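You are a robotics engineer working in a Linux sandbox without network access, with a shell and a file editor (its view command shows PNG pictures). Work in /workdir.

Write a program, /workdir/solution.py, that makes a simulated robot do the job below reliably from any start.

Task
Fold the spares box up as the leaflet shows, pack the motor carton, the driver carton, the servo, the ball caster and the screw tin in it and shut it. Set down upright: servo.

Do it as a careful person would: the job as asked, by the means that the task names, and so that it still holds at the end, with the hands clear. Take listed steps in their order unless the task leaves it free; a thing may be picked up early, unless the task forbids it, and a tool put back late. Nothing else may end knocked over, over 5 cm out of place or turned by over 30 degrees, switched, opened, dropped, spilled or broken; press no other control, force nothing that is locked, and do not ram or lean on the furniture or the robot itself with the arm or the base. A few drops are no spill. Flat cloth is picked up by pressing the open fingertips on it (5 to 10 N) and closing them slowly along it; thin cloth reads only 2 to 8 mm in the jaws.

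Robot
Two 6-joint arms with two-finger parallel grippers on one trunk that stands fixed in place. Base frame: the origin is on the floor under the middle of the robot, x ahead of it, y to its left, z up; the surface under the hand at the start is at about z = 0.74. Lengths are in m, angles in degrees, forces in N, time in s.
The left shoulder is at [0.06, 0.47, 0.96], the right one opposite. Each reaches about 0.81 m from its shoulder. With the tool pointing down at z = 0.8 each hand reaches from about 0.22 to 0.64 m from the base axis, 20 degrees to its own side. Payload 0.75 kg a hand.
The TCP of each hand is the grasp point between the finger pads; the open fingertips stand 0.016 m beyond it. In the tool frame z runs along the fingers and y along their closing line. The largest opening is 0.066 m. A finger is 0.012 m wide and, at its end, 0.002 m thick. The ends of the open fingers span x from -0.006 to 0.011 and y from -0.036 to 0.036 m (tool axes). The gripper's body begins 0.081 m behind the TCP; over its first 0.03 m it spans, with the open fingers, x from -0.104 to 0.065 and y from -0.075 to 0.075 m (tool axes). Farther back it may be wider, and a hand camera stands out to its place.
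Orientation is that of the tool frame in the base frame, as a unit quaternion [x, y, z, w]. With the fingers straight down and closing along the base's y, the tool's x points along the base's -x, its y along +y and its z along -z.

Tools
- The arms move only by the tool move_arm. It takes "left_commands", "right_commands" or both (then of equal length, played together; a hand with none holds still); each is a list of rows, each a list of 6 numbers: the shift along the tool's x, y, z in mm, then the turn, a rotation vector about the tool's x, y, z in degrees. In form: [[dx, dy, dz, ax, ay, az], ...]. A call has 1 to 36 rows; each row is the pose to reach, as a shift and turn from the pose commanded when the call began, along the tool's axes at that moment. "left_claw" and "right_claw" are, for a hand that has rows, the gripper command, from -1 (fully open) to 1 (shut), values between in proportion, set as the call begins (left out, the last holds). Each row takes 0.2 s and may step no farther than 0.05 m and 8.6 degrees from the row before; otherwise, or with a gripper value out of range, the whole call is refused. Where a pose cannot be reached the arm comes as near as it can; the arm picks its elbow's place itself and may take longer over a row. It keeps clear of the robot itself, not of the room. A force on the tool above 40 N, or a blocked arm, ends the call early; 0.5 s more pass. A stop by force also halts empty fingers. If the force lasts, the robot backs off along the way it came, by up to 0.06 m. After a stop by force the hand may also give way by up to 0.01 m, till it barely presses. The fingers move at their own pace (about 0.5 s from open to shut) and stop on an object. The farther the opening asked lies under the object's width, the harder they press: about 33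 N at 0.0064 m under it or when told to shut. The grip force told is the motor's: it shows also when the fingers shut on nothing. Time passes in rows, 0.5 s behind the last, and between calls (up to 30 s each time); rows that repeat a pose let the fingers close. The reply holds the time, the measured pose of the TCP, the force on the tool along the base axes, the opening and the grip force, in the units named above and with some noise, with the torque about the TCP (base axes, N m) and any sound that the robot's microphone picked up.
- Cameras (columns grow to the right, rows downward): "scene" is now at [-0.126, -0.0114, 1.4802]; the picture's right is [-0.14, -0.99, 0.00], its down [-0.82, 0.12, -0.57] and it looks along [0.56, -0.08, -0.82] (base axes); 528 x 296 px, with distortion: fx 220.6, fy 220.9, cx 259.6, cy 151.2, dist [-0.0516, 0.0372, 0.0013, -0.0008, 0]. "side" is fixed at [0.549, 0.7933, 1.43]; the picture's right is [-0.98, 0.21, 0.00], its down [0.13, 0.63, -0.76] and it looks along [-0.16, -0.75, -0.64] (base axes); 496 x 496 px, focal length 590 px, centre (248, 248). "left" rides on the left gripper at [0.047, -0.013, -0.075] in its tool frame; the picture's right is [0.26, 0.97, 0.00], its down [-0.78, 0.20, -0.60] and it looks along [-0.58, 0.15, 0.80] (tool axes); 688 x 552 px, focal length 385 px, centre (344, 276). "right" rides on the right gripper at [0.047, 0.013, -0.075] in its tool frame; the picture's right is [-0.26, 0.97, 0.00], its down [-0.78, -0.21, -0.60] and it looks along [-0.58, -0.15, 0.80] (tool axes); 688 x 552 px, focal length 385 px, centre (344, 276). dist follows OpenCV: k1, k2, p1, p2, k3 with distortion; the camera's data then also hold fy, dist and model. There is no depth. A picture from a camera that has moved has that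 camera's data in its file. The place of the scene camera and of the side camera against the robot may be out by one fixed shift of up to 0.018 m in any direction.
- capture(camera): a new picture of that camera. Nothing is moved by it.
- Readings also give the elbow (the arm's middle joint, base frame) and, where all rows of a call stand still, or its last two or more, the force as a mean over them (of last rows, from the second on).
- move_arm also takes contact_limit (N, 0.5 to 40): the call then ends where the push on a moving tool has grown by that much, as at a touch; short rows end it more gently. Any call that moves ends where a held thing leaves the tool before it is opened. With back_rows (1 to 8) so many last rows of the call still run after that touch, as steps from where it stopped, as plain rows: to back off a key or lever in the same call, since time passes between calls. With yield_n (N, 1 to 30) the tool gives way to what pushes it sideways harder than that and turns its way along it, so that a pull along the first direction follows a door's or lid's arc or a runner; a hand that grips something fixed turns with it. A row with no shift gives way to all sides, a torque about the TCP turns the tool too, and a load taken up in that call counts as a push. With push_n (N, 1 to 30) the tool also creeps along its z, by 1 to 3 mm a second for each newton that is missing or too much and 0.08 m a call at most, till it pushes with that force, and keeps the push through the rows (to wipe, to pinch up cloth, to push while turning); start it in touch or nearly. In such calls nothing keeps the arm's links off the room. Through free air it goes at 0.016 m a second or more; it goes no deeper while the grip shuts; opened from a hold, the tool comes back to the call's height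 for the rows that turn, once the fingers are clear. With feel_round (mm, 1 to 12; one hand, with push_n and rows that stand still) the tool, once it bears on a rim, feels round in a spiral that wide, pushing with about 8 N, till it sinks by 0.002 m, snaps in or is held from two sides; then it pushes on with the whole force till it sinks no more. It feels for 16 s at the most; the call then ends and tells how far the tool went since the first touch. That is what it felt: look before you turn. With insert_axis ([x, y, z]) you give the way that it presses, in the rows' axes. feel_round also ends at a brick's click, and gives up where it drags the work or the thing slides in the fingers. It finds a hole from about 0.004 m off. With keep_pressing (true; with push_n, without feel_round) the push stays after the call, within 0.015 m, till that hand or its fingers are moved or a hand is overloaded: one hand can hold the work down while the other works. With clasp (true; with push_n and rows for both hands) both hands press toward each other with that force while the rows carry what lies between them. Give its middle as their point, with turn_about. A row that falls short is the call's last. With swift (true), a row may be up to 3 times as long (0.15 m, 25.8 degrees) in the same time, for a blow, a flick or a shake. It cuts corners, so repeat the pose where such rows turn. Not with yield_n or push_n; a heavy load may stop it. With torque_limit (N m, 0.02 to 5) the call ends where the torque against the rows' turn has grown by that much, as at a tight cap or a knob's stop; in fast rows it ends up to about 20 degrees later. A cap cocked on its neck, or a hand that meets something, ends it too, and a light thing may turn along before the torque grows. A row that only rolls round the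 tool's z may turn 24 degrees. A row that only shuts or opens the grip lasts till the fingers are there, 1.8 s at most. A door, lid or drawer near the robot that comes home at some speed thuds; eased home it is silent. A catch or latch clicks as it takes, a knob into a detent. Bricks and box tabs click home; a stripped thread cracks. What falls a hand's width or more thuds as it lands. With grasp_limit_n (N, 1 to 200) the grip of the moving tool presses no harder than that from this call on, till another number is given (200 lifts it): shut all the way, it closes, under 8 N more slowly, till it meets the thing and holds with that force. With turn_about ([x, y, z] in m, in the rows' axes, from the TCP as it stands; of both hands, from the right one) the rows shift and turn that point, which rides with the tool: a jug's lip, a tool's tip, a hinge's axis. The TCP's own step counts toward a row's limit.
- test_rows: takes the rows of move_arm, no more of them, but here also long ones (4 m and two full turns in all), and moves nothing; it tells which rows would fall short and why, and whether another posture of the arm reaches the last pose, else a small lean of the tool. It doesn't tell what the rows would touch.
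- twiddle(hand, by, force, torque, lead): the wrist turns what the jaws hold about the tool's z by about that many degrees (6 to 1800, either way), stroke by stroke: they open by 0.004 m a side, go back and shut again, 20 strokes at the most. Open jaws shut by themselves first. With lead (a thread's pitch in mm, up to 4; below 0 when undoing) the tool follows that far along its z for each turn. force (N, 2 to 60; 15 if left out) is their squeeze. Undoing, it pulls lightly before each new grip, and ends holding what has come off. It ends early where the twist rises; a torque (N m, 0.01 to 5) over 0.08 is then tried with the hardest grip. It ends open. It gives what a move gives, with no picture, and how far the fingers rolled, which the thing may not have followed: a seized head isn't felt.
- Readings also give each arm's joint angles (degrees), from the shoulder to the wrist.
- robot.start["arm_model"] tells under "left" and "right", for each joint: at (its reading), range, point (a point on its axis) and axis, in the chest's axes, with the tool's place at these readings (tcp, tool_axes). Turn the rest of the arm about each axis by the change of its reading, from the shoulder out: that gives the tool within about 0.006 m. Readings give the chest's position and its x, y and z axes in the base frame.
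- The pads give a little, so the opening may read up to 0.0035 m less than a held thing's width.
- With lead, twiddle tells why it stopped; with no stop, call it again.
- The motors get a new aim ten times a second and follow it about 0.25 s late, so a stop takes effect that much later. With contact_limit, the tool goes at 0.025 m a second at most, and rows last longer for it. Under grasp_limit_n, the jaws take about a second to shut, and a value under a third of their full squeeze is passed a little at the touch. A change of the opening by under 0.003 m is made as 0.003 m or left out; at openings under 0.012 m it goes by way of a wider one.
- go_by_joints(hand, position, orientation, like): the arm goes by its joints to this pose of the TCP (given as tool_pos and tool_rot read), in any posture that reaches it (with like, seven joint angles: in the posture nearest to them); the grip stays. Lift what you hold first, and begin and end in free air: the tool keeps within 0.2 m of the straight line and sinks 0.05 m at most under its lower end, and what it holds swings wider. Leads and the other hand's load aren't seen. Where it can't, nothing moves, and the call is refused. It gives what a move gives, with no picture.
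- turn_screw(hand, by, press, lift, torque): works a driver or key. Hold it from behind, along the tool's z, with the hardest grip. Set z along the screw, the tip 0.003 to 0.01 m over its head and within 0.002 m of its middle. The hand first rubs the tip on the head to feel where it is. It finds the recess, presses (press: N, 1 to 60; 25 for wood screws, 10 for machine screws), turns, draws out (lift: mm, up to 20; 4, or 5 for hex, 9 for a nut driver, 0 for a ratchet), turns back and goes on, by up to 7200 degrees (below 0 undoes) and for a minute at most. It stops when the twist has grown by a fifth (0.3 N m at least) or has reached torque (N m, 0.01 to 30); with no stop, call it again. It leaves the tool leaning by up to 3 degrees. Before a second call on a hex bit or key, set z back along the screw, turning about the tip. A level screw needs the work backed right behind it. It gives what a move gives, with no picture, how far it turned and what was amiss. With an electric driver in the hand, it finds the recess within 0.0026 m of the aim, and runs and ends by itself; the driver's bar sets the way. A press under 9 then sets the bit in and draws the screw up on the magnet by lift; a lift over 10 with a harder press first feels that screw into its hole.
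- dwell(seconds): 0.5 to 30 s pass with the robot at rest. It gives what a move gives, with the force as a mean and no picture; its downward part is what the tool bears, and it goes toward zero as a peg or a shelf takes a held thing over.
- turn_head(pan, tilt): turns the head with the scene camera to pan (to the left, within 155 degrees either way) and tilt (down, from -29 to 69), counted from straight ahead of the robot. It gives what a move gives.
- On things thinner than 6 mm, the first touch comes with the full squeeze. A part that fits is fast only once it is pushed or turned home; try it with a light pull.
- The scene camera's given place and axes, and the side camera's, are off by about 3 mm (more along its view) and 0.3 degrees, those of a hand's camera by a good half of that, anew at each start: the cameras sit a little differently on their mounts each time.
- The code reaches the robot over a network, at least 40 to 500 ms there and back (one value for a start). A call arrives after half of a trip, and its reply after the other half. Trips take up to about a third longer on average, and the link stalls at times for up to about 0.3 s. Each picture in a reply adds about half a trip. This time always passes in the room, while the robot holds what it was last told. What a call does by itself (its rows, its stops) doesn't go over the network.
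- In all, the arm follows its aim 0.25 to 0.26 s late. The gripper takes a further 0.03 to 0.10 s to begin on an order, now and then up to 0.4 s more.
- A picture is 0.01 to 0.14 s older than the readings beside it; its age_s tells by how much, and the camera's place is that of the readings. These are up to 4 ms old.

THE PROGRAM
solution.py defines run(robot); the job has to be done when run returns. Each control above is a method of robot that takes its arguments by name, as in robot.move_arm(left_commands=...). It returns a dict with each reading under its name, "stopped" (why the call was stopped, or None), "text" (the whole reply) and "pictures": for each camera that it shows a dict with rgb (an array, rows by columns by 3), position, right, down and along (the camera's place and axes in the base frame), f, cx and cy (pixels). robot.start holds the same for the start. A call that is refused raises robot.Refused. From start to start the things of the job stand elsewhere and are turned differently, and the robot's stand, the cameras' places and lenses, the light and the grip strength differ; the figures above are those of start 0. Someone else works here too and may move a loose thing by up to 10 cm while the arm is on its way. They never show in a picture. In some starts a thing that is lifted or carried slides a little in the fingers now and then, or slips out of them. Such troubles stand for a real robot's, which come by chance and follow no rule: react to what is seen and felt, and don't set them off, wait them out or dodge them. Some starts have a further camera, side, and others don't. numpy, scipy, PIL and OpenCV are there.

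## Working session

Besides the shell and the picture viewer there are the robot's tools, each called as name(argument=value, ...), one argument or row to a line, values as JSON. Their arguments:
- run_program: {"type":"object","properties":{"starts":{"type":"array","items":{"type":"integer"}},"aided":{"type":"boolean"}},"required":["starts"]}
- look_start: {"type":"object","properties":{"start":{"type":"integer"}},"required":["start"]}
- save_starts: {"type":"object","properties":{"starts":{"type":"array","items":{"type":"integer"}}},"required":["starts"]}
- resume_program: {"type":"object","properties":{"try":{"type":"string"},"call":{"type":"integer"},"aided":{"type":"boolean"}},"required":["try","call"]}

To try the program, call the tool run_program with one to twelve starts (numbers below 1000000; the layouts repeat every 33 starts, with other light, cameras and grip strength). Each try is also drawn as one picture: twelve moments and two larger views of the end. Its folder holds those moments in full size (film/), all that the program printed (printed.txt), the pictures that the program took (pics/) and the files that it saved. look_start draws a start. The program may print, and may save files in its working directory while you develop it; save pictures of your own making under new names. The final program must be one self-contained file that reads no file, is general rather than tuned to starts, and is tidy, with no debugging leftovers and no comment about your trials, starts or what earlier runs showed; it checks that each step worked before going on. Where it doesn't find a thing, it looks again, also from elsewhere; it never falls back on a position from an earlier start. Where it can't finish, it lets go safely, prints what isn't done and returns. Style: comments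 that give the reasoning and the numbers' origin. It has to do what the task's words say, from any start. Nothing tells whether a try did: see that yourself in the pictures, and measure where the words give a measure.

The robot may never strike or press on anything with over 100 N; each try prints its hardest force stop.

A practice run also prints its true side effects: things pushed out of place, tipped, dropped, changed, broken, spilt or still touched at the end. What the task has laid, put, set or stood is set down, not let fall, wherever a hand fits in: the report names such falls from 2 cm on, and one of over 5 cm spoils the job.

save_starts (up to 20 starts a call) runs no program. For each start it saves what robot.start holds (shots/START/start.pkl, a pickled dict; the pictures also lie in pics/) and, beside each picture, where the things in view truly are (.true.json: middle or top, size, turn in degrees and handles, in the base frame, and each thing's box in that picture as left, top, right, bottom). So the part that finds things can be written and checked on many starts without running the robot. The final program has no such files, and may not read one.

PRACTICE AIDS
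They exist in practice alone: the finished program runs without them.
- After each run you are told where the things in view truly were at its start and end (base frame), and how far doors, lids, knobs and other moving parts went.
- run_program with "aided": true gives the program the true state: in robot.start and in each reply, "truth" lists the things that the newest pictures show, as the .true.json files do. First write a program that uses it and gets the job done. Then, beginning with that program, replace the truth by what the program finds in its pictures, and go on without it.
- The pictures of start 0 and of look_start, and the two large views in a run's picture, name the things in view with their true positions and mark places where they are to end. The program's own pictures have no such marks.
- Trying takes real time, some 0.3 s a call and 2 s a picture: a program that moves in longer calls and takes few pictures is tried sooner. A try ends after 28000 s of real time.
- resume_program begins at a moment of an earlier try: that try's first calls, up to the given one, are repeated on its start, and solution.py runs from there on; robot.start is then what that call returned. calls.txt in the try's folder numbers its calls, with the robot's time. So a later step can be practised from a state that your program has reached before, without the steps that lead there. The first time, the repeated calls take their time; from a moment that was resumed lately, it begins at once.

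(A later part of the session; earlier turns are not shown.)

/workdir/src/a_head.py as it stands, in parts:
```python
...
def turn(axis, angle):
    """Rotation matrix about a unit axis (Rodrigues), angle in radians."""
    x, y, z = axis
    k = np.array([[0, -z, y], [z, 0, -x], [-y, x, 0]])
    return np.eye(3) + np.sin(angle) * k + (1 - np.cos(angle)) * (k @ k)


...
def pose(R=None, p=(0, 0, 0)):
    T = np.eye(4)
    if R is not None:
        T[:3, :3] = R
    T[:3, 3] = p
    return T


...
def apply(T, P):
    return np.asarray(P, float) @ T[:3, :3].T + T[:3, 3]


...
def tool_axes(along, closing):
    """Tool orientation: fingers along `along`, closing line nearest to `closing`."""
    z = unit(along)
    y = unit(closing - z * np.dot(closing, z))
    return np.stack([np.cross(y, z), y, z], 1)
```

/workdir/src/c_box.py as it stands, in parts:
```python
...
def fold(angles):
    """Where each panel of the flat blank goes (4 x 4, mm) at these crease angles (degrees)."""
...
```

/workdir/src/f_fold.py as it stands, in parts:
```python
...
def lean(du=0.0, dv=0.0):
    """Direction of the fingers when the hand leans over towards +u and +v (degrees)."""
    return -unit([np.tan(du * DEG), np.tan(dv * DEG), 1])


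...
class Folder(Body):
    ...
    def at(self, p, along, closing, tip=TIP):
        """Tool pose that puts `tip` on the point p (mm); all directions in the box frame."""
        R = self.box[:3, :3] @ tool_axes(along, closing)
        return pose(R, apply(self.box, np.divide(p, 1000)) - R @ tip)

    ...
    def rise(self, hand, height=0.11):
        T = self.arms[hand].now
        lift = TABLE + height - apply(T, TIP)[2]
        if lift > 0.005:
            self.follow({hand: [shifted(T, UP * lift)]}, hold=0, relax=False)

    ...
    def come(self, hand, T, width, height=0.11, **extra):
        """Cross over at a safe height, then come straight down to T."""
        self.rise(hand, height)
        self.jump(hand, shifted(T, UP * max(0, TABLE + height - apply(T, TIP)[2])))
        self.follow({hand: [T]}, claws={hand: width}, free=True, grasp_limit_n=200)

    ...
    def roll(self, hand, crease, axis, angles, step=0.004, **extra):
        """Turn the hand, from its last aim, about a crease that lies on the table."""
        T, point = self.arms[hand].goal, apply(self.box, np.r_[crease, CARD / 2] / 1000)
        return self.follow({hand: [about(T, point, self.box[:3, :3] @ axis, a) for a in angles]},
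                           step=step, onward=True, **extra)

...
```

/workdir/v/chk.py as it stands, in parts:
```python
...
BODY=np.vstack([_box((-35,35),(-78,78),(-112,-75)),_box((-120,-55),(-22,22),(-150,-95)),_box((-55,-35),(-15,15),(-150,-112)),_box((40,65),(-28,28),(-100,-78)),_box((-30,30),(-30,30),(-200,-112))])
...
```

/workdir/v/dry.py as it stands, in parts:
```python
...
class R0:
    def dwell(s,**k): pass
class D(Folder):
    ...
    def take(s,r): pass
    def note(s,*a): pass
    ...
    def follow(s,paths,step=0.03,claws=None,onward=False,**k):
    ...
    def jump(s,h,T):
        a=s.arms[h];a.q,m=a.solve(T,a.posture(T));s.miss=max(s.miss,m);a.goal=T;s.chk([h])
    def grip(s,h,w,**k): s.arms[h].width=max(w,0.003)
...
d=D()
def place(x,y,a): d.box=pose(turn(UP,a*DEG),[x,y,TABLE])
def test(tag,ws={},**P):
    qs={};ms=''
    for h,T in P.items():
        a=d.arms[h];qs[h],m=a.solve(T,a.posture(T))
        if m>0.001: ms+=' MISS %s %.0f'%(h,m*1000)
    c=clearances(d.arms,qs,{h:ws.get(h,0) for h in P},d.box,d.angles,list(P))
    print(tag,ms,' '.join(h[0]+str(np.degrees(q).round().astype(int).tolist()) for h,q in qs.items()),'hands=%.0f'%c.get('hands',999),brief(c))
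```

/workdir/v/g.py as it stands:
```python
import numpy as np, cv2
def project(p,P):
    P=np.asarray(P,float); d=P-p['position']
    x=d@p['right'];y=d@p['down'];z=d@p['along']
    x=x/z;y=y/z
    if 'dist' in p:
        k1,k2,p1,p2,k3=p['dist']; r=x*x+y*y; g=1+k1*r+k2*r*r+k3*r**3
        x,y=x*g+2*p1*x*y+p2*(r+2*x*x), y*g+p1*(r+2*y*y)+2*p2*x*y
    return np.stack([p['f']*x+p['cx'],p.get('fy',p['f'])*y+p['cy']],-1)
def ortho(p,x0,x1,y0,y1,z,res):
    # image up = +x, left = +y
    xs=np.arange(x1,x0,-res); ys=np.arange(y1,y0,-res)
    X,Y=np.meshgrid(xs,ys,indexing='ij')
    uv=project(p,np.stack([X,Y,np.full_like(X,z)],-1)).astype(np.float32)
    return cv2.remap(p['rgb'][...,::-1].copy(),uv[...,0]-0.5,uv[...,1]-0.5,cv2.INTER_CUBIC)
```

```bash
cd /workdir && cat src/c_box.py src/f_fold.py
```

```text
# ---------------------------------------------------------------- the blank

# Box frame, in mm: origin under the middle of the floor, u across towards the side wall
# that is far from the robot, v towards the lid, z up. Sizes were measured on the blank.
CARD = 3.0
U, V, Z = np.eye(3)
NEAR, FAR, FRONT, REAR = -1, 1, -1, 1


def mirrored(half):
    return half + [(-u, v) for u, v in reversed(half)]


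def blank():
    """Each panel's parent, a point of its crease, its way out from there and its outline."""
    panels = {
        "floor": (None, (0, 0), V, mirrored([(91.5, -76.5), (91.5, 76.5)])),
        "front": ("floor", (0, -76.5), -V, mirrored([(94.3, -121.5), (94.3, -76.5)])),
        "rim": ("front", (0, -121.5), -V, mirrored([(89.9, -128.5), (90, -121.5)])),
        "inner": ("rim", (0, -128.5), -V, mirrored([(33, -171.7), (35, -175), (67, -175), (69, -171.7),
                                                    (87.3, -171.7), (89.9, -128.5)])),
        "back": ("floor", (0, 76.5), V, mirrored([(92.5, 76.5), (92.5, 121.7)])),
        "lid": ("back", (0, 121.7), V, mirrored([(88.2, 121.7), (88.2, 265)])),
        "flap": ("lid", (0, 265), V, mirrored([(82.7, 265), (70.7, 302)])),
    }
    for s in (NEAR, FAR):
        def flip(points):
            return [(s * u, v) for u, v in points[::s]]
        panels["side", s] = ("floor", (91.5 * s, 0), s * U,
                             flip([(91.5, -74.3), (137.5, -74.3), (137.5, 74.3), (91.5, 74.3)]))
        panels["ear", s, FRONT] = (("side", s), (115 * s, -73.5), -V, flip(
            [(95.7, -132.3), (125.5, -132.3), (136, -112.3), (136, -73.5), (95.7, -73.5)]))
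        panels["ear", s, REAR] = (("side", s), (115 * s, 73.5), V, flip(
            [(95.2, 73.5), (135.7, 73.5), (135.7, 106), (125.7, 126.2), (95.2, 126.2)]))
        panels["wing", s] = ("lid", (87 * s, 200), s * U, flip(
            [(87, 128), (95, 129.8), (103, 135), (110, 143), (117, 154), (124.7, 167.5),
             (124.7, 243.8), (87, 258.5)]))
    return panels


PANELS = blank()
CREASES = list(PANELS)[1:]


def fold(angles):
    """Where each panel of the flat blank goes (4 x 4, mm) at these crease angles (degrees)."""
    frames = {"floor": np.eye(4)}
    for name in CREASES:
        parent, point, out, _ = PANELS[name]
        R = turn(np.cross(out, Z), angles.get(name, 0) * DEG)
        p = np.r_[point, CARD / 2]
        frames[name] = frames[parent] @ pose(R, p - R @ p)
    return frames


# ---------------------------------------------------------------- folding

def lean(du=0.0, dv=0.0):
    """Direction of the fingers when the hand leans over towards +u and +v (degrees)."""
    return -unit([np.tan(du * DEG), np.tan(dv * DEG), 1])


def about(T, point, axis, angle):
    R = turn(unit(axis), angle * DEG)
    return pose(R, point - R @ point) @ T


def fingertip(side, width):
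    """End of one finger's pad in the tool frame."""
    return TIP + (0, side * width / 2, 0)


class Folder(Body):
    """The steps that turn the blank into a box. self.box is its pose, self.angles its creases."""

    def at(self, p, along, closing, tip=TIP):
        """Tool pose that puts `tip` on the point p (mm); all directions in the box frame."""
        R = self.box[:3, :3] @ tool_axes(along, closing)
        return pose(R, apply(self.box, np.divide(p, 1000)) - R @ tip)

    def where(self, hand, tip=TIP):
        return apply(inv(self.box) @ self.arms[hand].now, tip) * 1000

    def spot(self, panel, point, angle=None):
        """A point of the flat blank where it is now, or with that panel folded to `angle`."""
        angles = self.angles if angle is None else {**self.angles, panel: angle}
        return apply(fold(angles)[panel], point)

    def rise(self, hand, height=0.11):
        T = self.arms[hand].now
        lift = TABLE + height - apply(T, TIP)[2]
        if lift > 0.005:
            self.follow({hand: [shifted(T, UP * lift)]}, hold=0, relax=False)

    def park(self, hand):
        side = self.arms[hand].side
        self.rise(hand)
        self.jump(hand, pose(tool_axes([0.15, -0.15 * side, -1], np.array([0.6 * side, 0.8, 0])),
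                             [0.33, 0.33 * side, 0.97]))

    def come(self, hand, T, width, height=0.11, **extra):
        """Cross over at a safe height, then come straight down to T."""
        self.rise(hand, height)
        self.jump(hand, shifted(T, UP * max(0, TABLE + height - apply(T, TIP)[2])))
        self.follow({hand: [T]}, claws={hand: width}, free=True, grasp_limit_n=200)

    def pin(self, hand, point, along, closing, force=10, width=0):
        """Hold the card down on the table with the shut fingers."""
        self.come(hand, self.at([*point, 14], along, closing), width)
        self.follow({hand: [self.at([*point, 6], along, closing)]}, push={hand: -UP * force})

    def slide(self, hand, point, place):
        """Slide the blank to a place (x, y, turn) under the two open fingertips."""
        goal = pose(turn(UP, place[2] * DEG), (*place[:2], TABLE))
        for _ in range(3):
            gap, twisted = apart(self.box, goal)
            if gap < 0.007 and twisted < 2.5 * DEG:
                break
            T = self.at([*point, CARD], -Z, U * self.arms[hand].side)
            self.come(hand, shifted(T, UP * 0.01), OPEN)
            self.follow({hand: [T]}, step=0.004, push={hand: -UP * 5})
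            self.follow({hand: [goal @ inv(self.box) @ T]}, step=0.015, push={hand: -UP * 4}, hold=2)
            self.rise(hand)
            self.look()

    def pinch(self, crease, out, length, closing, roll=44):
        """Bend a short panel up from flat: one finger holds its parent down, the other
        presses on its edge, and the hand rolls about the first."""
        hand = "left"
        arm, side = self.arms[hand], np.sign(closing @ out)
        width = min(OPEN, (length + 13) / 1000)
        slant = 2.8 / (length + 10)     # the outer finger reaches down beside the card
        inside = np.r_[crease, CARD] - 8 * out
        T = self.at(inside, -Z - slant * out, closing, fingertip(-side, width))
        self.come(hand, shifted(T, UP * 0.011), width)
        self.settle(hand, shifted(T, UP * 0.007))
        self.follow({hand: [T]}, step=0.004, push={hand: -UP * 4})
        self.note("down %s %s" % (self.where(hand, fingertip(-side, width)).round(1), self.where(hand, fingertip(side, width)).round(1)))
        self.grip(hand, 0, rows=6, grasp_limit_n=5)
        self.note("shut %s %s" % (self.where(hand, fingertip(-side, arm.width)).round(1), self.where(hand, fingertip(side, arm.width)).round(1)))
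        self.follow({hand: [T]}, step=0.004, push={hand: -UP * 14})
        self.grip(hand, 0, grasp_limit_n=8)
        pivot, axis = apply(arm.now, fingertip(-side, arm.width)), self.box[:3, :3] @ np.cross(out, Z)
        turns = [about(arm.now, pivot, axis, a) for a in np.r_[np.arange(1, 8), np.linspace(8, roll, 8)]]
        self.follow({hand: turns}, step=0.004, push={hand: -UP * 14})
        self.note("pinched", hand)
        self.follow({hand: [shifted(arm.now, UP * 0.004)]}, hold=0)
        self.follow({hand: [shifted(arm.now, UP * 0.008)]}, claws={hand: OPEN}, grasp_limit_n=200)
        self.rise(hand)

    def roll(self, hand, crease, axis, angles, step=0.004, **extra):
        """Turn the hand, from its last aim, about a crease that lies on the table."""
        T, point = self.arms[hand].goal, apply(self.box, np.r_[crease, CARD / 2] / 1000)
        return self.follow({hand: [about(T, point, self.box[:3, :3] @ axis, a) for a in angles]},
                           step=step, onward=True, **extra)

    def tip_side(self, s, roll=54):
        """Take the raised rear ear by its edges and tip the side wall up with it."""
        hand = "left"
        arm, start = self.arms[hand], self.angles["side", s]
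        middle = self.spot(("ear", s, REAR), [115.5 * s, 98.5, CARD / 2])
        T = self.at([*middle[:2], 4.5], -Z, U)
        self.come(hand, shifted(T, UP * 0.011), 0.058)
        self.settle(hand, T)
        self.grip(hand, 0, rows=4)
        self.note("ear grip", hand)
        self.roll(hand, (91.5 * s, 0), -s * V, np.linspace(0, roll, 10)[1:], push={hand: -UP * 3})
        self.take(self.robot.dwell(seconds=20 if start > 10 else 1))
        self.note("tipped", hand)
        back = 0.45 * (start + roll) + 3
        self.roll(hand, (91.5 * s, 0), s * V, np.linspace(0, back, 5)[1:], step=0.008)
        self.grip(hand, 0.056)
        self.follow({hand: [shifted(arm.now, -arm.now[:3, 2] * 0.06)]})
        self.rise(hand)

    def crease_side(self, s, roll=47):
        """Close the jaws on the side wall, which stands it up, and lay it over far beyond that."""
        hand = "left"
        edge = self.spot(("side", s), [137.5 * s, 0, 0])[0]
        middle = s * max(91.5, abs(edge) + 7 - 33)
        T = self.at([middle, 0, CARD], -Z, U)
        self.come(hand, shifted(T, UP * 0.011), OPEN)
        self.follow({hand: [T]}, step=0.004, push={hand: -UP * 3})
        self.grip(hand, 0, rows=5)
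        self.note("clamped", hand)
        self.roll(hand, (middle, 0), -s * V, np.linspace(0, roll, 10)[1:], push={hand: -UP * 5})
        self.note("over", hand)
        self.take(self.robot.dwell(seconds=30))
        self.note("held", hand)
        self.roll(hand, (middle, 0), s * V, np.linspace(0, roll + 3, 8)[1:], step=0.008)
        self.grip(hand, 0.04)
        self.rise(hand)

    def crease_ear(self, s, e, to=142):
        """Clamp the ear of a standing side wall and turn it in with the wrist, well past its place."""
        hand, ear = "left", ("ear", s, e)
        held = [116.5 * s, 111.5 * e, CARD / 2]

        def hold(side, angle):
            frame = fold({("side", s): side, ear: angle})[ear]
            # The closing line points so that the wrist has the whole turn before it.
            return self.at(apply(frame, held), -s * frame[:3, 0], -e * frame[:3, 2])

        side, start = self.angles["side", s], self.angles[ear]
        self.come(hand, hold(side, start), 0.03)
        self.grip(hand, 0)
        self.note("ear clamp", hand)
        self.follow({hand: [hold(np.interp(a, [start, start + 40], [side, 87]), a)
                            for a in np.linspace(start, to, 22)]}, step=0.008)
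        self.take(self.robot.dwell(seconds=20))
        self.note("ear over", hand)
        self.follow({hand: [hold(np.interp(a, [80, to], [side, 87]), a) for a in np.linspace(to, 80, 9)]}, step=0.01)
        self.grip(hand, 0.024)
        self.rise(hand)

    def haul(self, hand, s, place, v=0):
        """Take a standing side wall between the pads, which squares the box to them, and slide it."""
        wall = fold(self.angles)["side", s]
        T = self.at(apply(wall, [112 * s, v, CARD / 2]), -s * wall[:3, 0], self.arms[hand].side * -s * wall[:3, 2])
        self.come(hand, T, 0.03)
        self.grip(hand, 0)
        goal = pose(turn(UP, place[2] * DEG), (*place[:2], TABLE))
        self.follow({hand: [goal @ inv(self.box) @ T]}, step=0.02)
        self.grip(hand, 0.024)
        self.rise(hand)

    def hold_ear(self, s, e, side, angle):
        """Tool pose with that ear between the pads; the wrist has the ear's whole turn before it."""
        frame = fold({("side", s): side, ("ear", s, e): angle})["ear", s, e]
        return self.at(apply(frame, [117.5 * s, 111.5 * e, CARD / 2]), -s * frame[:3, 0], -e * frame[:3, 2])

    def set_crease(self, e, ear, roll):
        """Hold the box by an ear and tip it over its front or rear edge: the table bends that crease."""
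        hand, side = "left", ("side", ear[1])
        self.come(hand, self.hold_ear(*ear[1:], self.angles[side], self.angles[ear]), 0.03)
        self.grip(hand, 0)
        self.follow({hand: [self.hold_ear(*ear[1:], 88, 90)]}, step=0.005)
        self.roll(hand, (0, 76.5 * e), -e * U, np.linspace(0, roll, 12)[1:], step=0.015)
        self.take(self.robot.dwell(seconds=20))
        self.note("tipped", hand)
        self.roll(hand, (0, 76.5 * e), e * U, np.linspace(0, roll, 12)[1:], step=0.02)
        self.grip(hand, 0.024)
        self.rise(hand)

    def hold_side(self, place):
        """Take the near side wall, slide the box to its place and keep it there with that wall upright."""
        def hold(angle):
            wall = fold({("side", NEAR): angle})["side", NEAR]
            return self.at(apply(wall, [-106, 24, CARD / 2]), wall[:3, 0] - 0.55 * V, wall[:3, 2])

        self.come("left", hold(self.angles["side", NEAR]), 0.03)
        self.grip("left", 0)
        self.box = pose(turn(UP, place[2] * DEG), (*place[:2], TABLE))
        self.follow({"left": [hold(88.5)]}, step=0.02)
        self.settle("left", hold(88.5))
        self.follow({"left": [hold(88.5)]}, push={"left": -UP * 7})

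    def roll_front(self):
        """The upper finger turns the inner wall over while the lower one backs the front wall."""
        hand = "right"
        start = [self.angles[n] for n in ("front", "rim", "inner")]

        def upper(angles, tilt, width, reach=35, back=0):
            edge = apply(fold(dict(zip(("front", "rim", "inner"), angles)))["inner"], [-20, -171.7, 0])
            slope = max(110 - tilt, sum(angles))
            reach = np.interp(sum(angles), [50, 90], [28, reach])
            tip = edge + (43.2 - reach) * np.array([0, np.cos(slope * DEG), -np.sin(slope * DEG)]) - back * V
            return self.at(tip, lean(0, -tilt), V, fingertip(1, width))

        self.come(hand, upper(start, 38, 0, back=14), 0, height=0.13)
        self.follow({hand: [upper(a, 38, 0) for a in (start, (35, 7, 6), (50, 11, 9))]}, step=0.008)
        self.note("third", hand)
        self.follow({hand: [upper((50, 11, 9), 38, 0.044)]}, onward=True, hold=2, relax=False)
        self.follow({hand: [upper(a, 38, 0.044) for a in ((58, 15, 12), (65, 20, 15))]}, step=0.008, onward=True, claws={hand: 0.044})
        self.note("half", hand)
        push = self.press(hand, [upper(a, t, 0.044) for a, t in (
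            ((71, 24, 19), 40), ((77, 28, 23), 42), ((81, 33, 27), 44), ((84, 37, 30), 44), ((86, 42, 36), 34),
            ((87, 48, 42), 25), ((88, 52, 46), 21), ((88, 56, 50), 19))], self.box[:3, :3] @ (0, 2, -1))
        push = self.press(hand, [upper(a, t, 0.034, r) for a, t, r in (
            ((88, 60, 54), 16, 28), ((88, 66, 60), 16, 30), ((88, 72, 66), 16, 32))], push, claws={hand: 0.034})
        push = self.press(hand, [upper((88, 72, 66), t, 0.034, 32) for t in (8, 0)], push)
        self.follow({hand: [self.at([-20, -66, 20], -Z, V)]}, claws={hand: 0.026}, onward=True, hold=2)
        self.note("narrow", hand)
        self.press(hand, [self.at([-20, -66, z], -Z, V) for z in (14, 9, 7)], (0, 0, -2))
        self.follow({hand: [self.at([-20, -73, 7], -Z, V)] * 3}, claws={hand: 0}, onward=True, hold=3)
        self.note("squeezed", hand)
        self.grip(hand, 0, rows=8)
        self.note("squeezed", hand)
        self.grip(hand, 0.026)
        self.rise(hand)
```

```bash
cd /workdir && cat v/dev.py v/x2.py v/dry.py v/last.sh; cat solution.py
```

```text
import sys,pickle,glob
sys.path.insert(0,'/workdir/v')
for f in sorted(glob.glob('/workdir/src/[a-z]_*.py')): exec(compile(open(f).read(),f,'exec'))
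np.set_printoptions(suppress=True,linewidth=200,precision=3)
from chk import *
from flat import true_box
import traceback
NAMES={'front wall':'front','wall top':'rim','inner wall':'inner','left side':('side',-1),'right side':('side',1),'left front ear':('ear',-1,-1),'right front ear':('ear',1,-1),'left back ear':('ear',-1,1),'right back ear':('ear',1,1),'back wall':'back','lid':'lid','lid flap':'flap','left lid wing':('wing',-1),'right lid wing':('wing',1)}
QUIET=('clock','left_','right_','chest','head pan','left joints allow','right joints allow','stops so far')
class X(Folder):
    def __init__(s,robot,check=True):
        s.f=open('log.txt','w',buffering=1);s.n=-1;s.shots=[];s.angles={};s.tang={};s.things={};s.cl={};s.check=check;s.box=None
        st=pickle.load(open('/workdir/shots/15/start.pkl','rb'))
        s.robot=robot;s.arms={h:Arm(st,h) for h in HANDS}
        E=pickle.load(open('/workdir/v/err15.pkl','rb'))
        for h in HANDS: s.arms[h].errors=E[h]
        r=robot.start
        if 'left_tool_pos' not in r: r=robot.dwell(seconds=0.5)
        s.take(r)
        for a in s.arms.values():
            if r['clock']>0: a.command=a.chain(a.q)[0]
            a.goal=a.now
        s.look()
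    def truth(s,r):
        for t in r.get('truth',[]):
            s.things[t['name']]=t
            if 'now' in t and t['name'][11:] in NAMES: s.tang[NAMES[t['name'][11:]]]=t['now']
        s.fresh=r.get('truth',[])
    def take(s,r):
        s.n+=1;s.truth(r)
        for l in r['text'].split('\n'):
            if not l.startswith(QUIET): print('   #',l[:200],file=s.f)
        return Body.take(s,r)
    def tbox(s):
        b=s.things['spares box'];A=[(0,0)];B=[b['centre'][:2]];yaw=b['yaw']
        piv={'front wall':(0,-.0765),'back wall':(0,.0765),'left side':(-.0915,0),'right side':(.0915,0)}
        for t in s.fresh:
            if t['name'][11:] in piv and 'pivot' in t: A.append(piv[t['name'][11:]]);B.append(t['pivot'][:2])
        A=np.array(A,float);B=np.array(B);a=A-A.mean(0);b=B-B.mean(0)
        if np.ptp(A,axis=0).max()>0.1: yaw=(np.degrees(np.arctan2((a[:,0]*b[:,1]-a[:,1]*b[:,0]).sum(),(a*b).sum()))+yaw)/2
        R=turn(UP,yaw*DEG);return pose(R,[*(B.mean(0)-R[:2,:2]@A.mean(0)),TABLE])
    def cap(s,*cams):
        for c in cams:
            r=s.robot.capture(camera=c);s.n+=1;s.truth(r)
            s.shots.append(dict(n=s.n,cam=c,pic=r['pictures'][c],q={h:s.arms[h].q for h in HANDS},w={h:s.arms[h].width for h in HANDS},truth=s.fresh,ang=dict(s.tang),things=dict(s.things)))
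    def look(s):
        if s.box is not None or 'spares box' not in s.things or not s.fresh: s.cap('scene')
        s.box=s.tbox();s.angles={**{n:0 for n in CREASES},**s.tang}
    def follow(s,paths,**k):
        if s.check:
            for h,P in paths.items():
                a=s.arms[h];q=a.q;w=k.get('claws',{}).get(h,a.width) if k.get('claws') else a.width
                for T in P[::-3][::-1]:
                    q,_=a.solve(T,q);qs={g:s.arms[g].q for g in HANDS};qs[h]=q;ws={g:s.arms[g].width for g in HANDS};ws[h]=w
                    merge(s.cl,clearances(s.arms,qs,ws,s.box,s.tang,[h]))
        return Folder.follow(s,paths,**k)
    def note(s,tag,h=None):
        b=s.things['spares box'];o='(%.3f %.3f %.0f%s)'%(*b['centre'][:2],b['yaw'],' t%s'%b['tilt'] if b['tilt'] else '')
        if h: a=s.arms[h];o+=' tip%s F%s w%.0f'%(s.where(h).round().astype(int).tolist(),a.force.round().astype(int).tolist(),a.width*1000)
        last=getattr(s,'last',{})
        print(s.n,tag,o,' '.join('%s=%.0f'%(nm(k),v) for k,v in s.tang.items() if abs(v-last.get(k,0))>0.9),file=s.f)
        s.last={k:(v if abs(v-last.get(k,0))>0.9 else last.get(k,0)) for k,v in s.tang.items()}
    def done(s,tag,skip=()):
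        s.look();s.note(tag)
        t=brief({k:v for k,v in s.cl.items() if 'fing-' not in k or not any(k.endswith('-'+x) for x in ('floor',)+tuple(skip))});s.cl={}
        if t: print('      near:',t,file=s.f)
    def save(s): pickle.dump(s.shots,open('shots.pkl','wb'))
def runner(f):
    def run(robot):
        e=X(robot)
        try: f(e)
        except Exception: print(traceback.format_exc()[-600:],file=e.f)
        e.save()
    return run
import sys; sys.path.insert(0,'/workdir/v')
from chk import *
st=pickle.load(open('/workdir/shots/15/start.pkl','rb'))
class R0:
    def dwell(s,**k): pass
class D(Folder):
    def __init__(s):
        s.arms={h:Arm(st,h) for h in HANDS};s.angles={n:0 for n in CREASES};s.robot=R0();s.cl={};s.miss=0;s.leaf=0.545
        for h in HANDS: s.arms[h].q=s.arms[h].posture(pose(tool_axes([0.15,-0.15*s.arms[h].side,-1],np.array([0.6*s.arms[h].side,0.8,0])),[0.33,0.33*s.arms[h].side,0.97]));s.arms[h].goal=s.arms[h].now
    def take(s,r): pass
    def note(s,*a): pass
    def look(s): pass
    def chk(s,hs):
        merge(s.cl,clearances(s.arms,{h:s.arms[h].q for h in HANDS},{h:s.arms[h].width for h in HANDS},s.box,s.angles,hs,s.leaf))
    def follow(s,paths,step=0.03,claws=None,onward=False,**k):
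        for h,P in paths.items():
            a=s.arms[h]
            if claws and h in claws: a.width=claws[h]
            L=line(a.now,P,0.03,10*DEG)
            for i,T in enumerate(L):
                q0=a.q;a.q,m=a.solve(T,a.q);s.miss=max(s.miss,m)
                merge(s.cl,{h[0]+':jumpdeg':45-abs(a.q-q0).max()/DEG})
                if i%2==0 or i==len(L)-1: s.chk([h])
            a.goal=P[-1]
        return True
    def settle(s,h,T,**k): s.follow({h:[T]})
    def jump(s,h,T):
        a=s.arms[h];a.q,m=a.solve(T,a.posture(T));s.miss=max(s.miss,m);a.goal=T;s.chk([h])
    def grip(s,h,w,**k): s.arms[h].width=max(w,0.003)
    def done(s,tag,skip=(),lim=15):
        t=brief({k:v for k,v in s.cl.items() if 'fing-' not in k or not any(k.endswith('-'+x) for x in ('floor',)+tuple(skip))},lim)
        print(' ',tag,'MISS %.0f'%(s.miss*1000) if s.miss>0.001 else '',t);s.cl={};s.miss=0
d=D()
def place(x,y,a): d.box=pose(turn(UP,a*DEG),[x,y,TABLE])
def test(tag,ws={},**P):
    qs={};ms=''
    for h,T in P.items():
        a=d.arms[h];qs[h],m=a.solve(T,a.posture(T))
        if m>0.001: ms+=' MISS %s %.0f'%(h,m*1000)
    c=clearances(d.arms,qs,{h:ws.get(h,0) for h in P},d.box,d.angles,list(P))
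    print(tag,ms,' '.join(h[0]+str(np.degrees(q).round().astype(int).tolist()) for h,q in qs.items()),'hands=%.0f'%c.get('hands',999),brief(c))
d=$(ls -d /workdir/runs/* | tail -1); echo $d; cat $d/log.txt
import sys; sys.path.insert(0,'/workdir/v')
from x2 import *
CH=('front','rim','inner')
def job(e):
    e.cap('scene');e.haul('left',FAR,(0.39,0.17,0),v=20);e.done('haul',('fS',))
    e.hold_side((0.39,0.08,0));e.done('held',('nS',));e.roll_front();e.done('roll',CH);e.cap('side')
    e.grip('left',0.024);e.rise('left');e.done('free');e.cap('side')
run=runner(job)
```

```bash
cd /workdir && ls runs | tail -5; ls runs/038_start15 runs/038_start15/pics | head -60; cat v/chk.py v/crop.py v/m.py; cat shots/15/pics/000_scene.true.json | head -c 5000
```

```text
034_start15
035_start15
036_start15
037_start15
038_start15
runs/038_start15:
calls.txt
film
film.png
log.txt
pics
printed.txt
shots.pkl
solution.py

runs/038_start15/pics:
283_scene.json
283_scene.png
284_scene.json
284_scene.png
291_scene.json
291_scene.png
300_scene.json
300_scene.png
327_scene.json
327_scene.png
328_side.json
328_side.png
331_scene.json
331_scene.png
332_side.json
332_side.png
from dev import *
from scipy.spatial import cKDTree
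def _box(x,y,z,d=8):
    g=[np.linspace(a,b,max(2,int((b-a)/d)+1)) for a,b in (x,y,z)]
    P=np.stack(np.meshgrid(*g,indexing='ij'),-1).reshape(-1,3)
    on=np.any([(P[:,i]==g[i][0])|(P[:,i]==g[i][-1]) for i in range(3)],0)
    return P[on]
BODY=np.vstack([_box((-35,35),(-78,78),(-112,-75)),_box((-120,-55),(-22,22),(-150,-95)),_box((-55,-35),(-15,15),(-150,-112)),_box((40,65),(-28,28),(-100,-78)),_box((-30,30),(-30,30),(-200,-112))])
def fingers(w):
    P=[]
    for z in np.arange(16,-76,-4.):
        k=min((16-z)/76,1)
        for x in np.linspace(-6-28*k,11+17*k,4):
            for y in (0,2+26*k):
                P+=[(x,w/2+y,z),(x,-w/2-y,z)]
    return np.array(P)
def cloud(arm,q,w):
    T=arm.actual(q);_,pts,_=arm.chain(q)
    F=apply(T,fingers(w*1000)/1000);Bd=apply(T,BODY/1000)
    links=np.vstack([np.linspace(pts[4],pts[2],25),np.linspace(pts[2],pts[1],20)])
    return F,Bd,links
def panel_dist(P,name,frames):
    Q=apply(inv(frames[name]),P);poly=np.array(PANELS[name][3],np.float32)
    a=poly;b=np.roll(poly,-1,0);d=b-a
    t=np.clip(((Q[:,None,:2]-a)*d).sum(2)/(d*d).sum(1),0,1);e=np.linalg.norm(Q[:,None,:2]-a-t[...,None]*d,axis=2).min(1)
    x,y=Q[:,0:1],Q[:,1:2];ins=(((a[:,1]>y)!=(b[:,1]>y))&(x<d[:,0]*(y-a[:,1])/np.where(d[:,1]==0,1e-9,d[:,1])+a[:,0])).sum(1)%2==1
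    return np.hypot(np.where(ins,0,e),np.maximum(abs(Q[:,2]-1.5)-1.5,0))
def nm(n): return n if isinstance(n,str) else {-1:'n',1:'f'}[n[1]]+({'side':'S','wing':'W'}.get(n[0]) or {-1:'FE',1:'BE'}[n[2]])
def clearances(arms,qs,ws,B,angles,hands=HANDS,leaf=0.545):
    out={};C={h:cloud(arms[h],qs[h],ws[h]) for h in qs};fr=fold(angles)
    for h in hands:
        F,Bd,L=C[h];A=np.vstack([F,Bd]);k=h[0]+':';q=qs[h];a=arms[h]
        out[k+'table']=min(Bd[:,2].min(),L[:,2].min()-0.035)*1000-740
        m=(A[:,1]>-0.15)&(A[:,1]<0.45)&(A[:,2]<1.02)
        if m.any(): out[k+'leaf']=((leaf+(A[m,2]-.74)*.555-A[m,0])*0.875).min()*1000
        out[k+'plat']=np.hypot(np.maximum(A[:,0]-.175,0),np.maximum(A[:,2]-.833,0)).min()*1000
        out[k+'wristdeg']=abs(q[4])/DEG; out[k+'limdeg']=np.minimum(q-a.limits[:,0],a.limits[:,1]-q).min()/DEG
        out[k+'elbowdeg']=(q[2]-a.limits[2,0])/DEG
        Pb=apply(inv(B),Bd)*1000;Pf=apply(inv(B),F)*1000
        for n in PANELS:
            out[k+'body-'+nm(n)]=panel_dist(Pb,n,fr).min(); out[k+'fing-'+nm(n)]=panel_dist(Pf,n,fr).min()
    if len(C)==2:
        l,r=C['left'],C['right'];tl,tr=cKDTree(np.vstack(l[:2])),cKDTree(np.vstack(r[:2]))
        out['hands']=1000*min(tl.query(np.vstack(r[:2]))[0].min(),tl.query(r[2])[0].min()-.035,tr.query(l[2])[0].min()-.035,cKDTree(l[2]).query(r[2])[0].min()-.07)
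    return out
def brief(out,lim=15):
    return ' '.join('%s=%.0f'%(k,v) for k,v in out.items() if v<(6 if 'fing-' in k else 10 if 'elbow' in k else lim))
def merge(a,b):
    for k,v in b.items(): a[k]=min(a.get(k,1e9),v)
    return a
import sys,pickle,glob; sys.path.insert(0,'/workdir/v')
import numpy as np,cv2
from g import project
from m import montage
d=sorted(glob.glob('/workdir/runs/*'))[-1] if len(sys.argv)<5 else sys.argv[4]
S=[s for s in pickle.load(open(d+'/shots.pkl','rb')) if s['cam']==sys.argv[1]]
if len(sys.argv)>3 and sys.argv[3]!='all': S=[S[int(i)] for i in sys.argv[3].split(',')]
ims=[];r=int(sys.argv[2])
for s in S:
    im=s['pic']['rgb'][...,::-1]
    if r:
        c=project(s['pic'],np.array(s['things']['spares box']['centre'])+[0,0,0.04]).astype(int)
        im=cv2.copyMakeBorder(im,r,r,r,r,0)[c[1]:c[1]+2*r,c[0]:c[0]+2*r];im=cv2.resize(im,(420,420),interpolation=cv2.INTER_CUBIC)
    ims.append(np.ascontiguousarray(im))
cv2.imwrite('/workdir/pics/t.png',montage(ims,3,1.0 if r else 0.7,[str(s['n']) for s in S]))
import sys, cv2, numpy as np
def montage(files, cols, scale=1.0, labels=None):
    ims=[cv2.imread(f) if isinstance(f,str) else f for f in files]
    ims=[cv2.resize(i,None,fx=scale,fy=scale,interpolation=cv2.INTER_AREA if scale<1 else cv2.INTER_CUBIC) for i in ims]
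    h=max(i.shape[0] for i in ims); w=max(i.shape[1] for i in ims)
    rows=(len(ims)+cols-1)//cols
    out=np.zeros((rows*h,cols*w,3),np.uint8)
    for k,i in enumerate(ims):
        r,c=divmod(k,cols); out[r*h:r*h+i.shape[0],c*w:c*w+i.shape[1]]=i
        lab=labels[k] if labels else (files[k].split('/')[-1][:-4] if isinstance(files[k],str) else str(k))
        cv2.putText(out,str(lab),(c*w+3,r*h+14),cv2.FONT_HERSHEY_SIMPLEX,0.5,(0,255,255),1)
    return out
if __name__=='__main__':
    out,cols,scale=sys.argv[1],int(sys.argv[2]),float(sys.argv[3])
    cv2.imwrite(out,montage(sys.argv[4:],cols,scale))
{"time_s": 0.0, "things": [{"name": "spares box", "centre": [0.398, 0.004, 0.741], "size": [0.183, 0.153, 0.003], "yaw": 11.0, "tilt": 0, "foot_top_z": [0.74, 0.743], "box": [188, 168, 239, 217]}, {"name": "motor carton", "centre": [0.591, -0.226, 0.755], "size": [0.07, 0.03, 0.03], "yaw": -20.0, "tilt": 0, "foot_top_z": [0.74, 0.77], "box": [250, 137, 256, 151]}, {"name": "spares box inside", "top": [0.398, 0.006, 0.743], "size": [0.156, 0.116], "yaw": 11.0}, {"name": "driver carton", "centre": [0.447, -0.222, 0.749], "size": [0.055, 0.042, 0.018], "yaw": -128.0, "tilt": 0, "foot_top_z": [0.74, 0.758], "box": [254, 161, 269, 173]}, {"name": "servo", "centre": [0.388, -0.228, 0.755], "size": [0.054, 0.02, 0.031], "yaw": -94.0, "tilt": 0, "foot_top_z": [0.74, 0.771], "box": [260, 172, 274, 181]}, {"name": "ball caster", "centre": [0.555, -0.151, 0.751], "size": [0.046, 0.026, 0.022], "yaw": -4.0, "tilt": 0, "foot_top_z": [0.74, 0.762], "box": [237, 151, 243, 159]}, {"name": "screw tin", "centre": [0.309, -0.207, 0.75], "size": [0.042, 0.042, 0.02], "yaw": -152.0, "tilt": 0, "foot_top_z": [0.74, 0.76], "box": [263, 188, 274, 200]}, {"name": "spares box back wall", "centre":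 [0.38, 0.102, 0.741], "moves": "turns", "axis": [0.98, 0.19, 0.0], "pivot": [0.384, 0.08, 0.741], "now": -0.0, "shut_open": [90.0, 0.0], "box": [177, 181, 202, 223]}, {"name": "spares box left side", "centre": [0.286, -0.017, 0.741], "moves": "turns", "axis": [-0.19, 0.98, 0.0], "pivot": [0.309, -0.012, 0.741], "now": 0.0, "shut_open": [90.0, 0.0], "box": [203, 201, 244, 227]}, {"name": "spares box left back ear", "centre": [0.268, 0.08, 0.741], "handles": [[0.274, 0.101, 0.741]], "moves": "turns", "axis": [0.98, 0.19, 0.0], "pivot": [0.272, 0.055, 0.741], "now": 0.0, "shut_open": [90.0, 0.0], "box": [189, 218, 206, 231]}, {"name": "spares box front wall", "centre": [0.417, -0.093, 0.741], "moves": "turns", "axis": [-0.98, -0.19, 0.0], "pivot": [0.413, -0.071, 0.741], "now": -0.0, "shut_open": [90.0, 0.0], "box": [222, 164, 250, 201]}, {"name": "spares box right side", "centre": [0.511, 0.026, 0.741], "moves": "turns", "axis": [0.19, -0.98, 0.0], "pivot": [0.488, 0.021, 0.741], "now": 0.0, "shut_open": [90.0, 0.0], "box": [186, 161, 220, 181]}, {"name": "spares box left front ear", "centre": [0.305, -0.117, 0.741], "handles": [[0.318, -0.137, 0.741]], "moves": "turns", "axis": [-0.98, -0.19, 0.0], "pivot": [0.299, -0.089, 0.741], "now": -0.0, "shut_open": [90.0, 0.0], "box": [239, 195, 255, 209]}, {"name": "spares box lid", "centre": [0.363, 0.194, 0.741], "moves": "turns", "axis": [0.98, 0.19, 0.0], "pivot": [0.376, 0.124, 0.741], "now": 0.0, "shut_open": [90.0, 0.0], "box": [142, 186, 190, 241]}, {"name": "spares box right back ear", "centre": [0.492, 0.123, 0.741], "handles": [[0.485, 0.14, 0.741]], "moves": "turns", "axis": [0.98, 0.19, 0.0], "pivot": [0.498, 0.098, 0.741], "now": 0.0, "shut_open": [90.0, 0.0], "box": [175, 174, 189, 185]}, {"name": "spares box wall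 top", "centre": [0.422, -0.119, 0.741], "moves": "turns", "axis": [-0.98, -0.19, 0.0], "pivot": [0.421, -0.115, 0.741], "now": -0.0, "shut_open": [90.0, 0.0], "box": [232, 164, 250, 195]}]}
```

View /workdir/start0/pics/000_side.png

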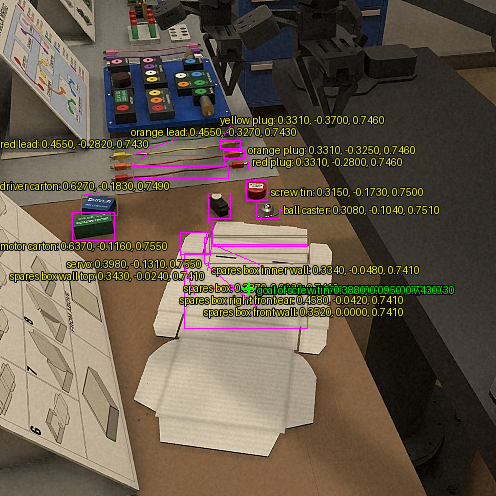

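```bash
cd /workdir && tail -8 runs/038_start15/calls.txt; tail -8 runs/038_start15/log.txt; cat >> src/f_fold.py <<'EOF'

    def take_front(self, hand, u=0, lean_u=0):
        """Clamp the finished front wall from above."""
        T = self.at([u, -73, 20], lean(lean_u, 0), V)
        self.come(hand, T, 0.04)
        self.grip(hand, 0)
        return T

    def set_back(self, place, roll=88):
        """Tip the tray over its rear edge, so that the table bends the back wall up."""
        hand = "left"
        T = self.take_front(hand)
        goal = pose(turn(UP, place[2] * DEG), (*place[:2], TABLE))
        self.follow({hand: [goal @ inv(self.box) @ T]}, step=0.02)
        self.box = goal
        self.roll(hand, (0, 76.5), -U, np.linspace(0, roll, 16)[1:], step=0.02)
        self.take(self.robot.dwell(seconds=20))
        self.note("tipped", hand)
        self.roll(hand, (0, 76.5), U, np.linspace(0, roll, 16)[1:], step=0.025)
        self.grip(hand, 0.04)
        self.rise(hand)

    def hold_wing(self, s, angle, skew=15, back=0.0):
        frame = fold({**self.angles, ("wing", s): angle})["wing", s]
        along = -frame[:3, :3] @ (np.cos(skew * DEG) * V + np.sin(skew * DEG) * s * U)
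        return self.at(apply(frame, [112 * s, 228, CARD / 2]) - back * along, along, -s * frame[:3, 2])

    def crease_wing(self, s, to=150, wait=20):
        """Clamp the wing from the lid's free end and turn it in with the wrist."""
        hand, start = "left", self.angles["wing", s]
        self.rise(hand, 0.22)
        self.jump(hand, self.hold_wing(s, start, back=60))
        self.follow({hand: [self.hold_wing(s, start)]}, claws={hand: 0.04}, free=True, grasp_limit_n=200)
        self.grip(hand, 0)
        self.note("wing clamp", hand)
        self.follow({hand: [self.hold_wing(s, a) for a in np.linspace(start, to, 24)]}, step=0.008)
        self.note("wing over", hand)
        self.take(self.robot.dwell(seconds=wait))
        self.follow({hand: [self.hold_wing(s, a) for a in np.linspace(to, 88, 10)]}, step=0.01)
        self.grip(hand, 0.024)
        self.follow({hand: [self.hold_wing(s, 88, back=70)]})
EOF
cat > /tmp/d1.py <<'EOF'
import sys; sys.path.insert(0,'/workdir/v')
from dry import *
TRAY={'front':90,'rim':90,'inner':90,('side',1):89,('side',-1):89,**{('ear',s,-1):90 for s in (1,-1)},**{('ear',s,1):82 for s in (1,-1)}}
for pl in [(0.39,0.08,0),(0.39,0.04,0),(0.41,0.08,0),(0.39,0.08,-15)]:
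  for back in (50,):
    print(pl,back)
    place(*pl);d.angles={**{n:0 for n in CREASES},**TRAY,'back':back}
    for s in (NEAR,FAR):
        for a in (0,50,100,150):
            d.angles['wing',s]=a
            test(' w%d %d'%(s,a),left=d.hold_wing(s,a),right=d.at([0,-73,20],lean(0,0),V))
        d.angles['wing',s]=88
EOF
python3 /tmp/d1.py
```

```text
281 708.0 s move_arm
282 709.5 s move_arm
283 709.8 s capture
284 710.1 s capture
285 712.0 s move_arm
286 713.5 s move_arm
287 713.8 s capture
288 714.1 s capture
36 narrow (0.392 0.083 1 t1) tip[-23, -63, 25] F[-16, -22, 2] w27 nS=90 fS=90 inner=47
37   press [-0. -1. -2.] [-1.  3.  2.] (0.392 0.083 1) tip[-21, -63, 16] F[3, 9, 9] w26 rim=97 inner=56
   # stopped in row 1 (right hand): the held thing left the tool; the commanded pose is now the measured one
39 squeezed (0.393 0.083 1) tip[-20, -70, 13] F[-10, -16, -4] w8 nS=88 fS=88 front=90 rim=71 inner=109
40 squeezed (0.393 0.083 1) tip[-20, -71, 13] F[-6, -9, -4] w8 
43 roll (0.393 0.083 1) rim=75 inner=104
      near: r:limdeg=8 r:fing-nFE=0
47 free (0.393 0.082 1) 
(0.39, 0.08, 0) 50
 w-1 0  l[28, -9, 155, 93, 25, 128] r[55, 62, 43, 0, 76, 55] hands=185 l:fing-nW=0 r:limdeg=8 r:fing-front=0 r:fing-rim=0 r:fing-inner=0
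 w-1 50  l[35, -9, 142, 40, 27, -124] r[55, 62, 43, 0, 76, 55] hands=165 l:fing-nW=0 r:limdeg=8 r:fing-front=0 r:fing-rim=0 r:fing-inner=0
 w-1 100  l[30, 1, 128, 33, 45, -74] r[55, 62, 43, 0, 76, 55] hands=142 l:fing-nW=0 r:limdeg=8 r:fing-front=0 r:fing-rim=0 r:fing-inner=0
 w-1 150  l[20, 11, 121, 42, 58, -40] r[55, 62, 43, 0, 76, 55] hands=154 l:fing-lid=0 l:body-flap=4 l:fing-flap=0 l:fing-nW=0 r:limdeg=8 r:fing-front=0 r:fing-rim=0 r:fing-inner=0
 w1 0  l[9, 41, 76, 42, 79, -10] r[55, 62, 43, 0, 76, 55] hands=181 l:leaf=-15 l:fing-fW=0 r:limdeg=8 r:fing-front=0 r:fing-rim=0 r:fing-inner=0
 w1 50  l[16, 33, 80, 32, 72, -49] r[55, 62, 43, 0, 76, 55] hands=161 l:fing-fW=0 r:limdeg=8 r:fing-front=0 r:fing-rim=0 r:fing-inner=0
 w1 100  l[20, 22, 97, 29, 53, -95] r[55, 62, 43, 0, 76, 55] hands=140 l:fing-fW=0 r:limdeg=8 r:fing-front=0 r:fing-rim=0 r:fing-inner=0
 w1 150  l[19, 14, 116, 47, 35, -163] r[55, 62, 43, 0, 76, 55] hands=153 l:limdeg=12 l:fing-lid=0 l:body-flap=4 l:fing-flap=0 l:fing-fW=0 r:limdeg=8 r:fing-front=0 r:fing-rim=0 r:fing-inner=0
(0.39, 0.04, 0) 50
 w-1 0  l[38, -5, 151, 102, 20, 127] r[53, 53, 60, 0, 67, 52] hands=185 l:fing-nW=0 r:fing-front=0 r:fing-rim=0 r:fing-inner=0
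 w-1 50  l[43, -4, 138, 35, 24, -113] r[53, 53, 60, 0, 67, 52] hands=165 l:fing-nW=0 r:fing-front=0 r:fing-rim=0 r:fing-inner=0
 w-1 100  l[36, 4, 124, 32, 44, -67] r[53, 53, 60, 0, 67, 52] hands=142 l:fing-nW=0 r:fing-front=0 r:fing-rim=0 r:fing-inner=0
 w-1 150  l[26, 13, 118, 43, 56, -35] r[53, 53, 60, 0, 67, 52] hands=154 l:fing-lid=0 l:body-flap=4 l:fing-flap=0 l:fing-nW=0 r:fing-front=0 r:fing-rim=0 r:fing-inner=0
 w1 0  l[14, 42, 73, 43, 77, -6] r[53, 53, 60, 0, 67, 52] hands=181 l:leaf=-15 l:fing-fW=0 r:fing-front=0 r:fing-rim=0 r:fing-inner=0
 w1 50  l[20, 36, 76, 32, 71, -45] r[53, 53, 60, 0, 67, 52] hands=161 l:fing-fW=0 r:fing-front=0 r:fing-rim=0 r:fing-inner=0
 w1 100  l[25, 24, 93, 28, 52, -89] r[53, 53, 60, 0, 67, 52] hands=140 l:fing-fW=0 r:fing-front=0 r:fing-rim=0 r:fing-inner=0
 w1 150  l[24, 16, 112, 45, 33, -156] r[53, 53, 60, 0, 67, 52] hands=153 l:fing-lid=0 l:body-flap=4 l:fing-flap=0 l:fing-fW=0 r:fing-front=0 r:fing-rim=0 r:fing-inner=0
(0.41, 0.08, 0) 50
 w-1 0  l[25, -6, 152, 90, 27, 129] r[53, 67, 33, 0, 81, 53] hands=185 l:fing-nW=0 r:limdeg=3 r:fing-front=0 r:fing-rim=0 r:fing-inner=0
 w-1 50  l[33, -6, 139, 40, 28, -127] r[53, 67, 33, 0, 81, 53] hands=165 l:fing-nW=0 r:limdeg=3 r:fing-front=0 r:fing-rim=0 r:fing-inner=0
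 w-1 100  l[28, 4, 124, 33, 47, -75] r[53, 67, 33, 0, 81, 53] hands=142 l:fing-nW=0 r:limdeg=3 r:fing-front=0 r:fing-rim=0 r:fing-inner=0
 w-1 150  l[19, 13, 117, 41, 60, -40] r[53, 67, 33, 0, 81, 53] hands=154 l:fing-lid=0 l:body-flap=4 l:fing-flap=0 l:fing-nW=0 r:limdeg=3 r:fing-front=0 r:fing-rim=0 r:fing-inner=0
 w1 0  l[9, 44, 68, 41, 82, -8] r[53, 67, 33, 0, 81, 53] hands=181 l:leaf=-33 l:fing-fW=0 r:limdeg=3 r:fing-front=0 r:fing-rim=0 r:fing-inner=0
 w1 50  l[15, 37, 73, 31, 75, -48] r[53, 67, 33, 0, 81, 53] hands=161 l:fing-fW=0 r:limdeg=3 r:fing-front=0 r:fing-rim=0 r:fing-inner=0
 w1 100  l[19, 25, 92, 28, 55, -95] r[53, 67, 33, 0, 81, 53] hands=140 l:fing-fW=0 r:limdeg=3 r:fing-front=0 r:fing-rim=0 r:fing-inner=0
 w1 150  l[18, 17, 111, 46, 37, -162] r[53, 67, 33, 0, 81, 53] hands=153 l:limdeg=13 l:fing-lid=0 l:body-flap=4 l:fing-flap=0 l:fing-fW=0 r:limdeg=3 r:fing-front=0 r:fing-rim=0 r:fing-inner=0
(0.39, 0.08, -15) 50
 w-1 0  l[11, 2, 142, 68, 43, 127] r[57, 59, 49, 0, 73, 71] hands=185 l:fing-nW=0 r:limdeg=11 r:fing-front=0 r:fing-rim=0 r:fing-inner=0
 w-1 50  l[22, 0, 133, 42, 41, -150] r[57, 59, 49, 0, 73, 71] hands=165 l:fing-nW=0 r:limdeg=11 r:fing-front=0 r:fing-rim=0 r:fing-inner=0
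 w-1 100  l[23, 9, 116, 31, 57, -90] r[57, 59, 49, 0, 73, 71] hands=142 l:fing-nW=0 r:limdeg=11 r:fing-front=0 r:fing-rim=0 r:fing-inner=0
 w-1 150  l[17, 21, 105, 34, 72, -48] r[57, 59, 49, 0, 73, 71] hands=154 l:fing-lid=0 l:body-flap=4 l:fing-flap=0 l:fing-nW=0 r:limdeg=11 r:fing-front=0 r:fing-rim=0 r:fing-inner=0
 w1 0  l[13, 63, 33, 39, 102, -5] r[57, 59, 49, 0, 73, 71] hands=181 l:leaf=-61 l:limdeg=7 l:fing-fW=0 r:limdeg=11 r:fing-front=0 r:fing-rim=0 r:fing-inner=0
 w1 50  l[19, 50, 50, 29, 89, -53] r[57, 59, 49, 0, 73, 71] hands=161 l:leaf=8 l:fing-fW=0 r:limdeg=11 r:fing-front=0 r:fing-rim=0 r:fing-inner=0
 w1 100  l[21, 33, 78, 27, 66, -104] r[57, 59, 49, 0, 73, 71] hands=140 l:fing-fW=0 r:limdeg=11 r:fing-front=0 r:fing-rim=0 r:fing-inner=0
 w1 150  l[17, 25, 98, 43, 49, -169] r[57, 59, 49, 0, 73, 71] hands=153 l:limdeg=6 l:fing-lid=0 l:body-flap=4 l:fing-flap=0 l:fing-fW=0 r:limdeg=11 r:fing-front=0 r:fing-rim=0 r:fing-inner=0
```

```bash
cd /workdir && cat > /tmp/d2.py <<'EOF'
import sys; sys.path.insert(0,'/workdir/v')
from dry import *
def fing(w):
    P=[]
    for z in np.arange(16,-76,-3.):
        k=min((16-z)/76,1)
        for x in np.linspace(0-34*k,10+18*k,6):
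            for y in (0,2+26*k): P+=[(x,w/2+y,z),(x,-w/2-y,z)]
    return np.array(P)
Fp=fing(3);P=np.vstack([Fp,BODY])
s=1
for ori in (1,-1):
  for hu,hv in ((112,228),(115,232),(117,234),(115,200)):
    o=''
    for skew in (0,15,25,35,45,60,75,90):
        best=[0,0]
        for a in range(90,178,1):
            fr=fold({('wing',s):a})['wing',s]
            along=-fr[:3,:3]@(np.cos(skew*DEG)*V+np.sin(skew*DEG)*s*U)
            R=tool_axes(along,-ori*s*fr[:3,2]);p=apply(fr,[hu,hv,1.5])-R@TIP*1000
            Q=P@R.T+p
            lid=(abs(Q[:,0])<88)&(Q[:,1]<265)&(Q[:,1]>121)
            fl=(abs(Q[:,0])<82.7-(Q[:,1]-265)*12/37)&(Q[:,1]>=265)&(Q[:,1]<302)
            okl=not (lid&(Q[:,2]<2.5)&(Q[:,2]>-25)).any()
            okf=not (fl&(Q[:,2]<2.5-(Q[:,1]-265)*0.25)&(Q[:,2]>-40)).any()
            if okl and best[0] in(0,a-1): best[0]=a
            if okl and okf and best[1] in(0,a-1): best[1]=a
        o+='  %d:%d/%d'%(skew,*best)
    print(ori,hu,hv,o)
EOF
python3 /tmp/d2.py
```

```text
1 112 228   0:123/111  15:142/141  25:149/141  35:154/140  45:146/140  60:144/142  75:144/144  90:145/145
1 115 232   0:136/120  15:148/146  25:153/144  35:157/143  45:159/142  60:146/144  75:145/145  90:146/146
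1 117 234   0:139/126  15:151/149  25:156/146  35:159/143  45:160/143  60:146/144  75:145/145  90:146/146
1 115 200   0:105/0  15:134/110  25:144/121  35:141/128  45:140/134  60:140/139  75:143/143  90:146/146
-1 112 228   0:100/0  15:131/125  25:144/140  35:151/139  45:155/141  60:144/142  75:144/144  90:145/145
-1 115 232   0:121/90  15:142/132  25:149/144  35:154/142  45:158/142  60:146/144  75:145/145  90:146/146
-1 117 234   0:126/97  15:145/137  25:153/151  35:157/143  45:160/143  60:146/144  75:145/145  90:146/146
-1 115 200   0:0/0  15:117/104  25:135/116  35:140/125  45:140/132  60:140/139  75:143/143  90:146/146
```

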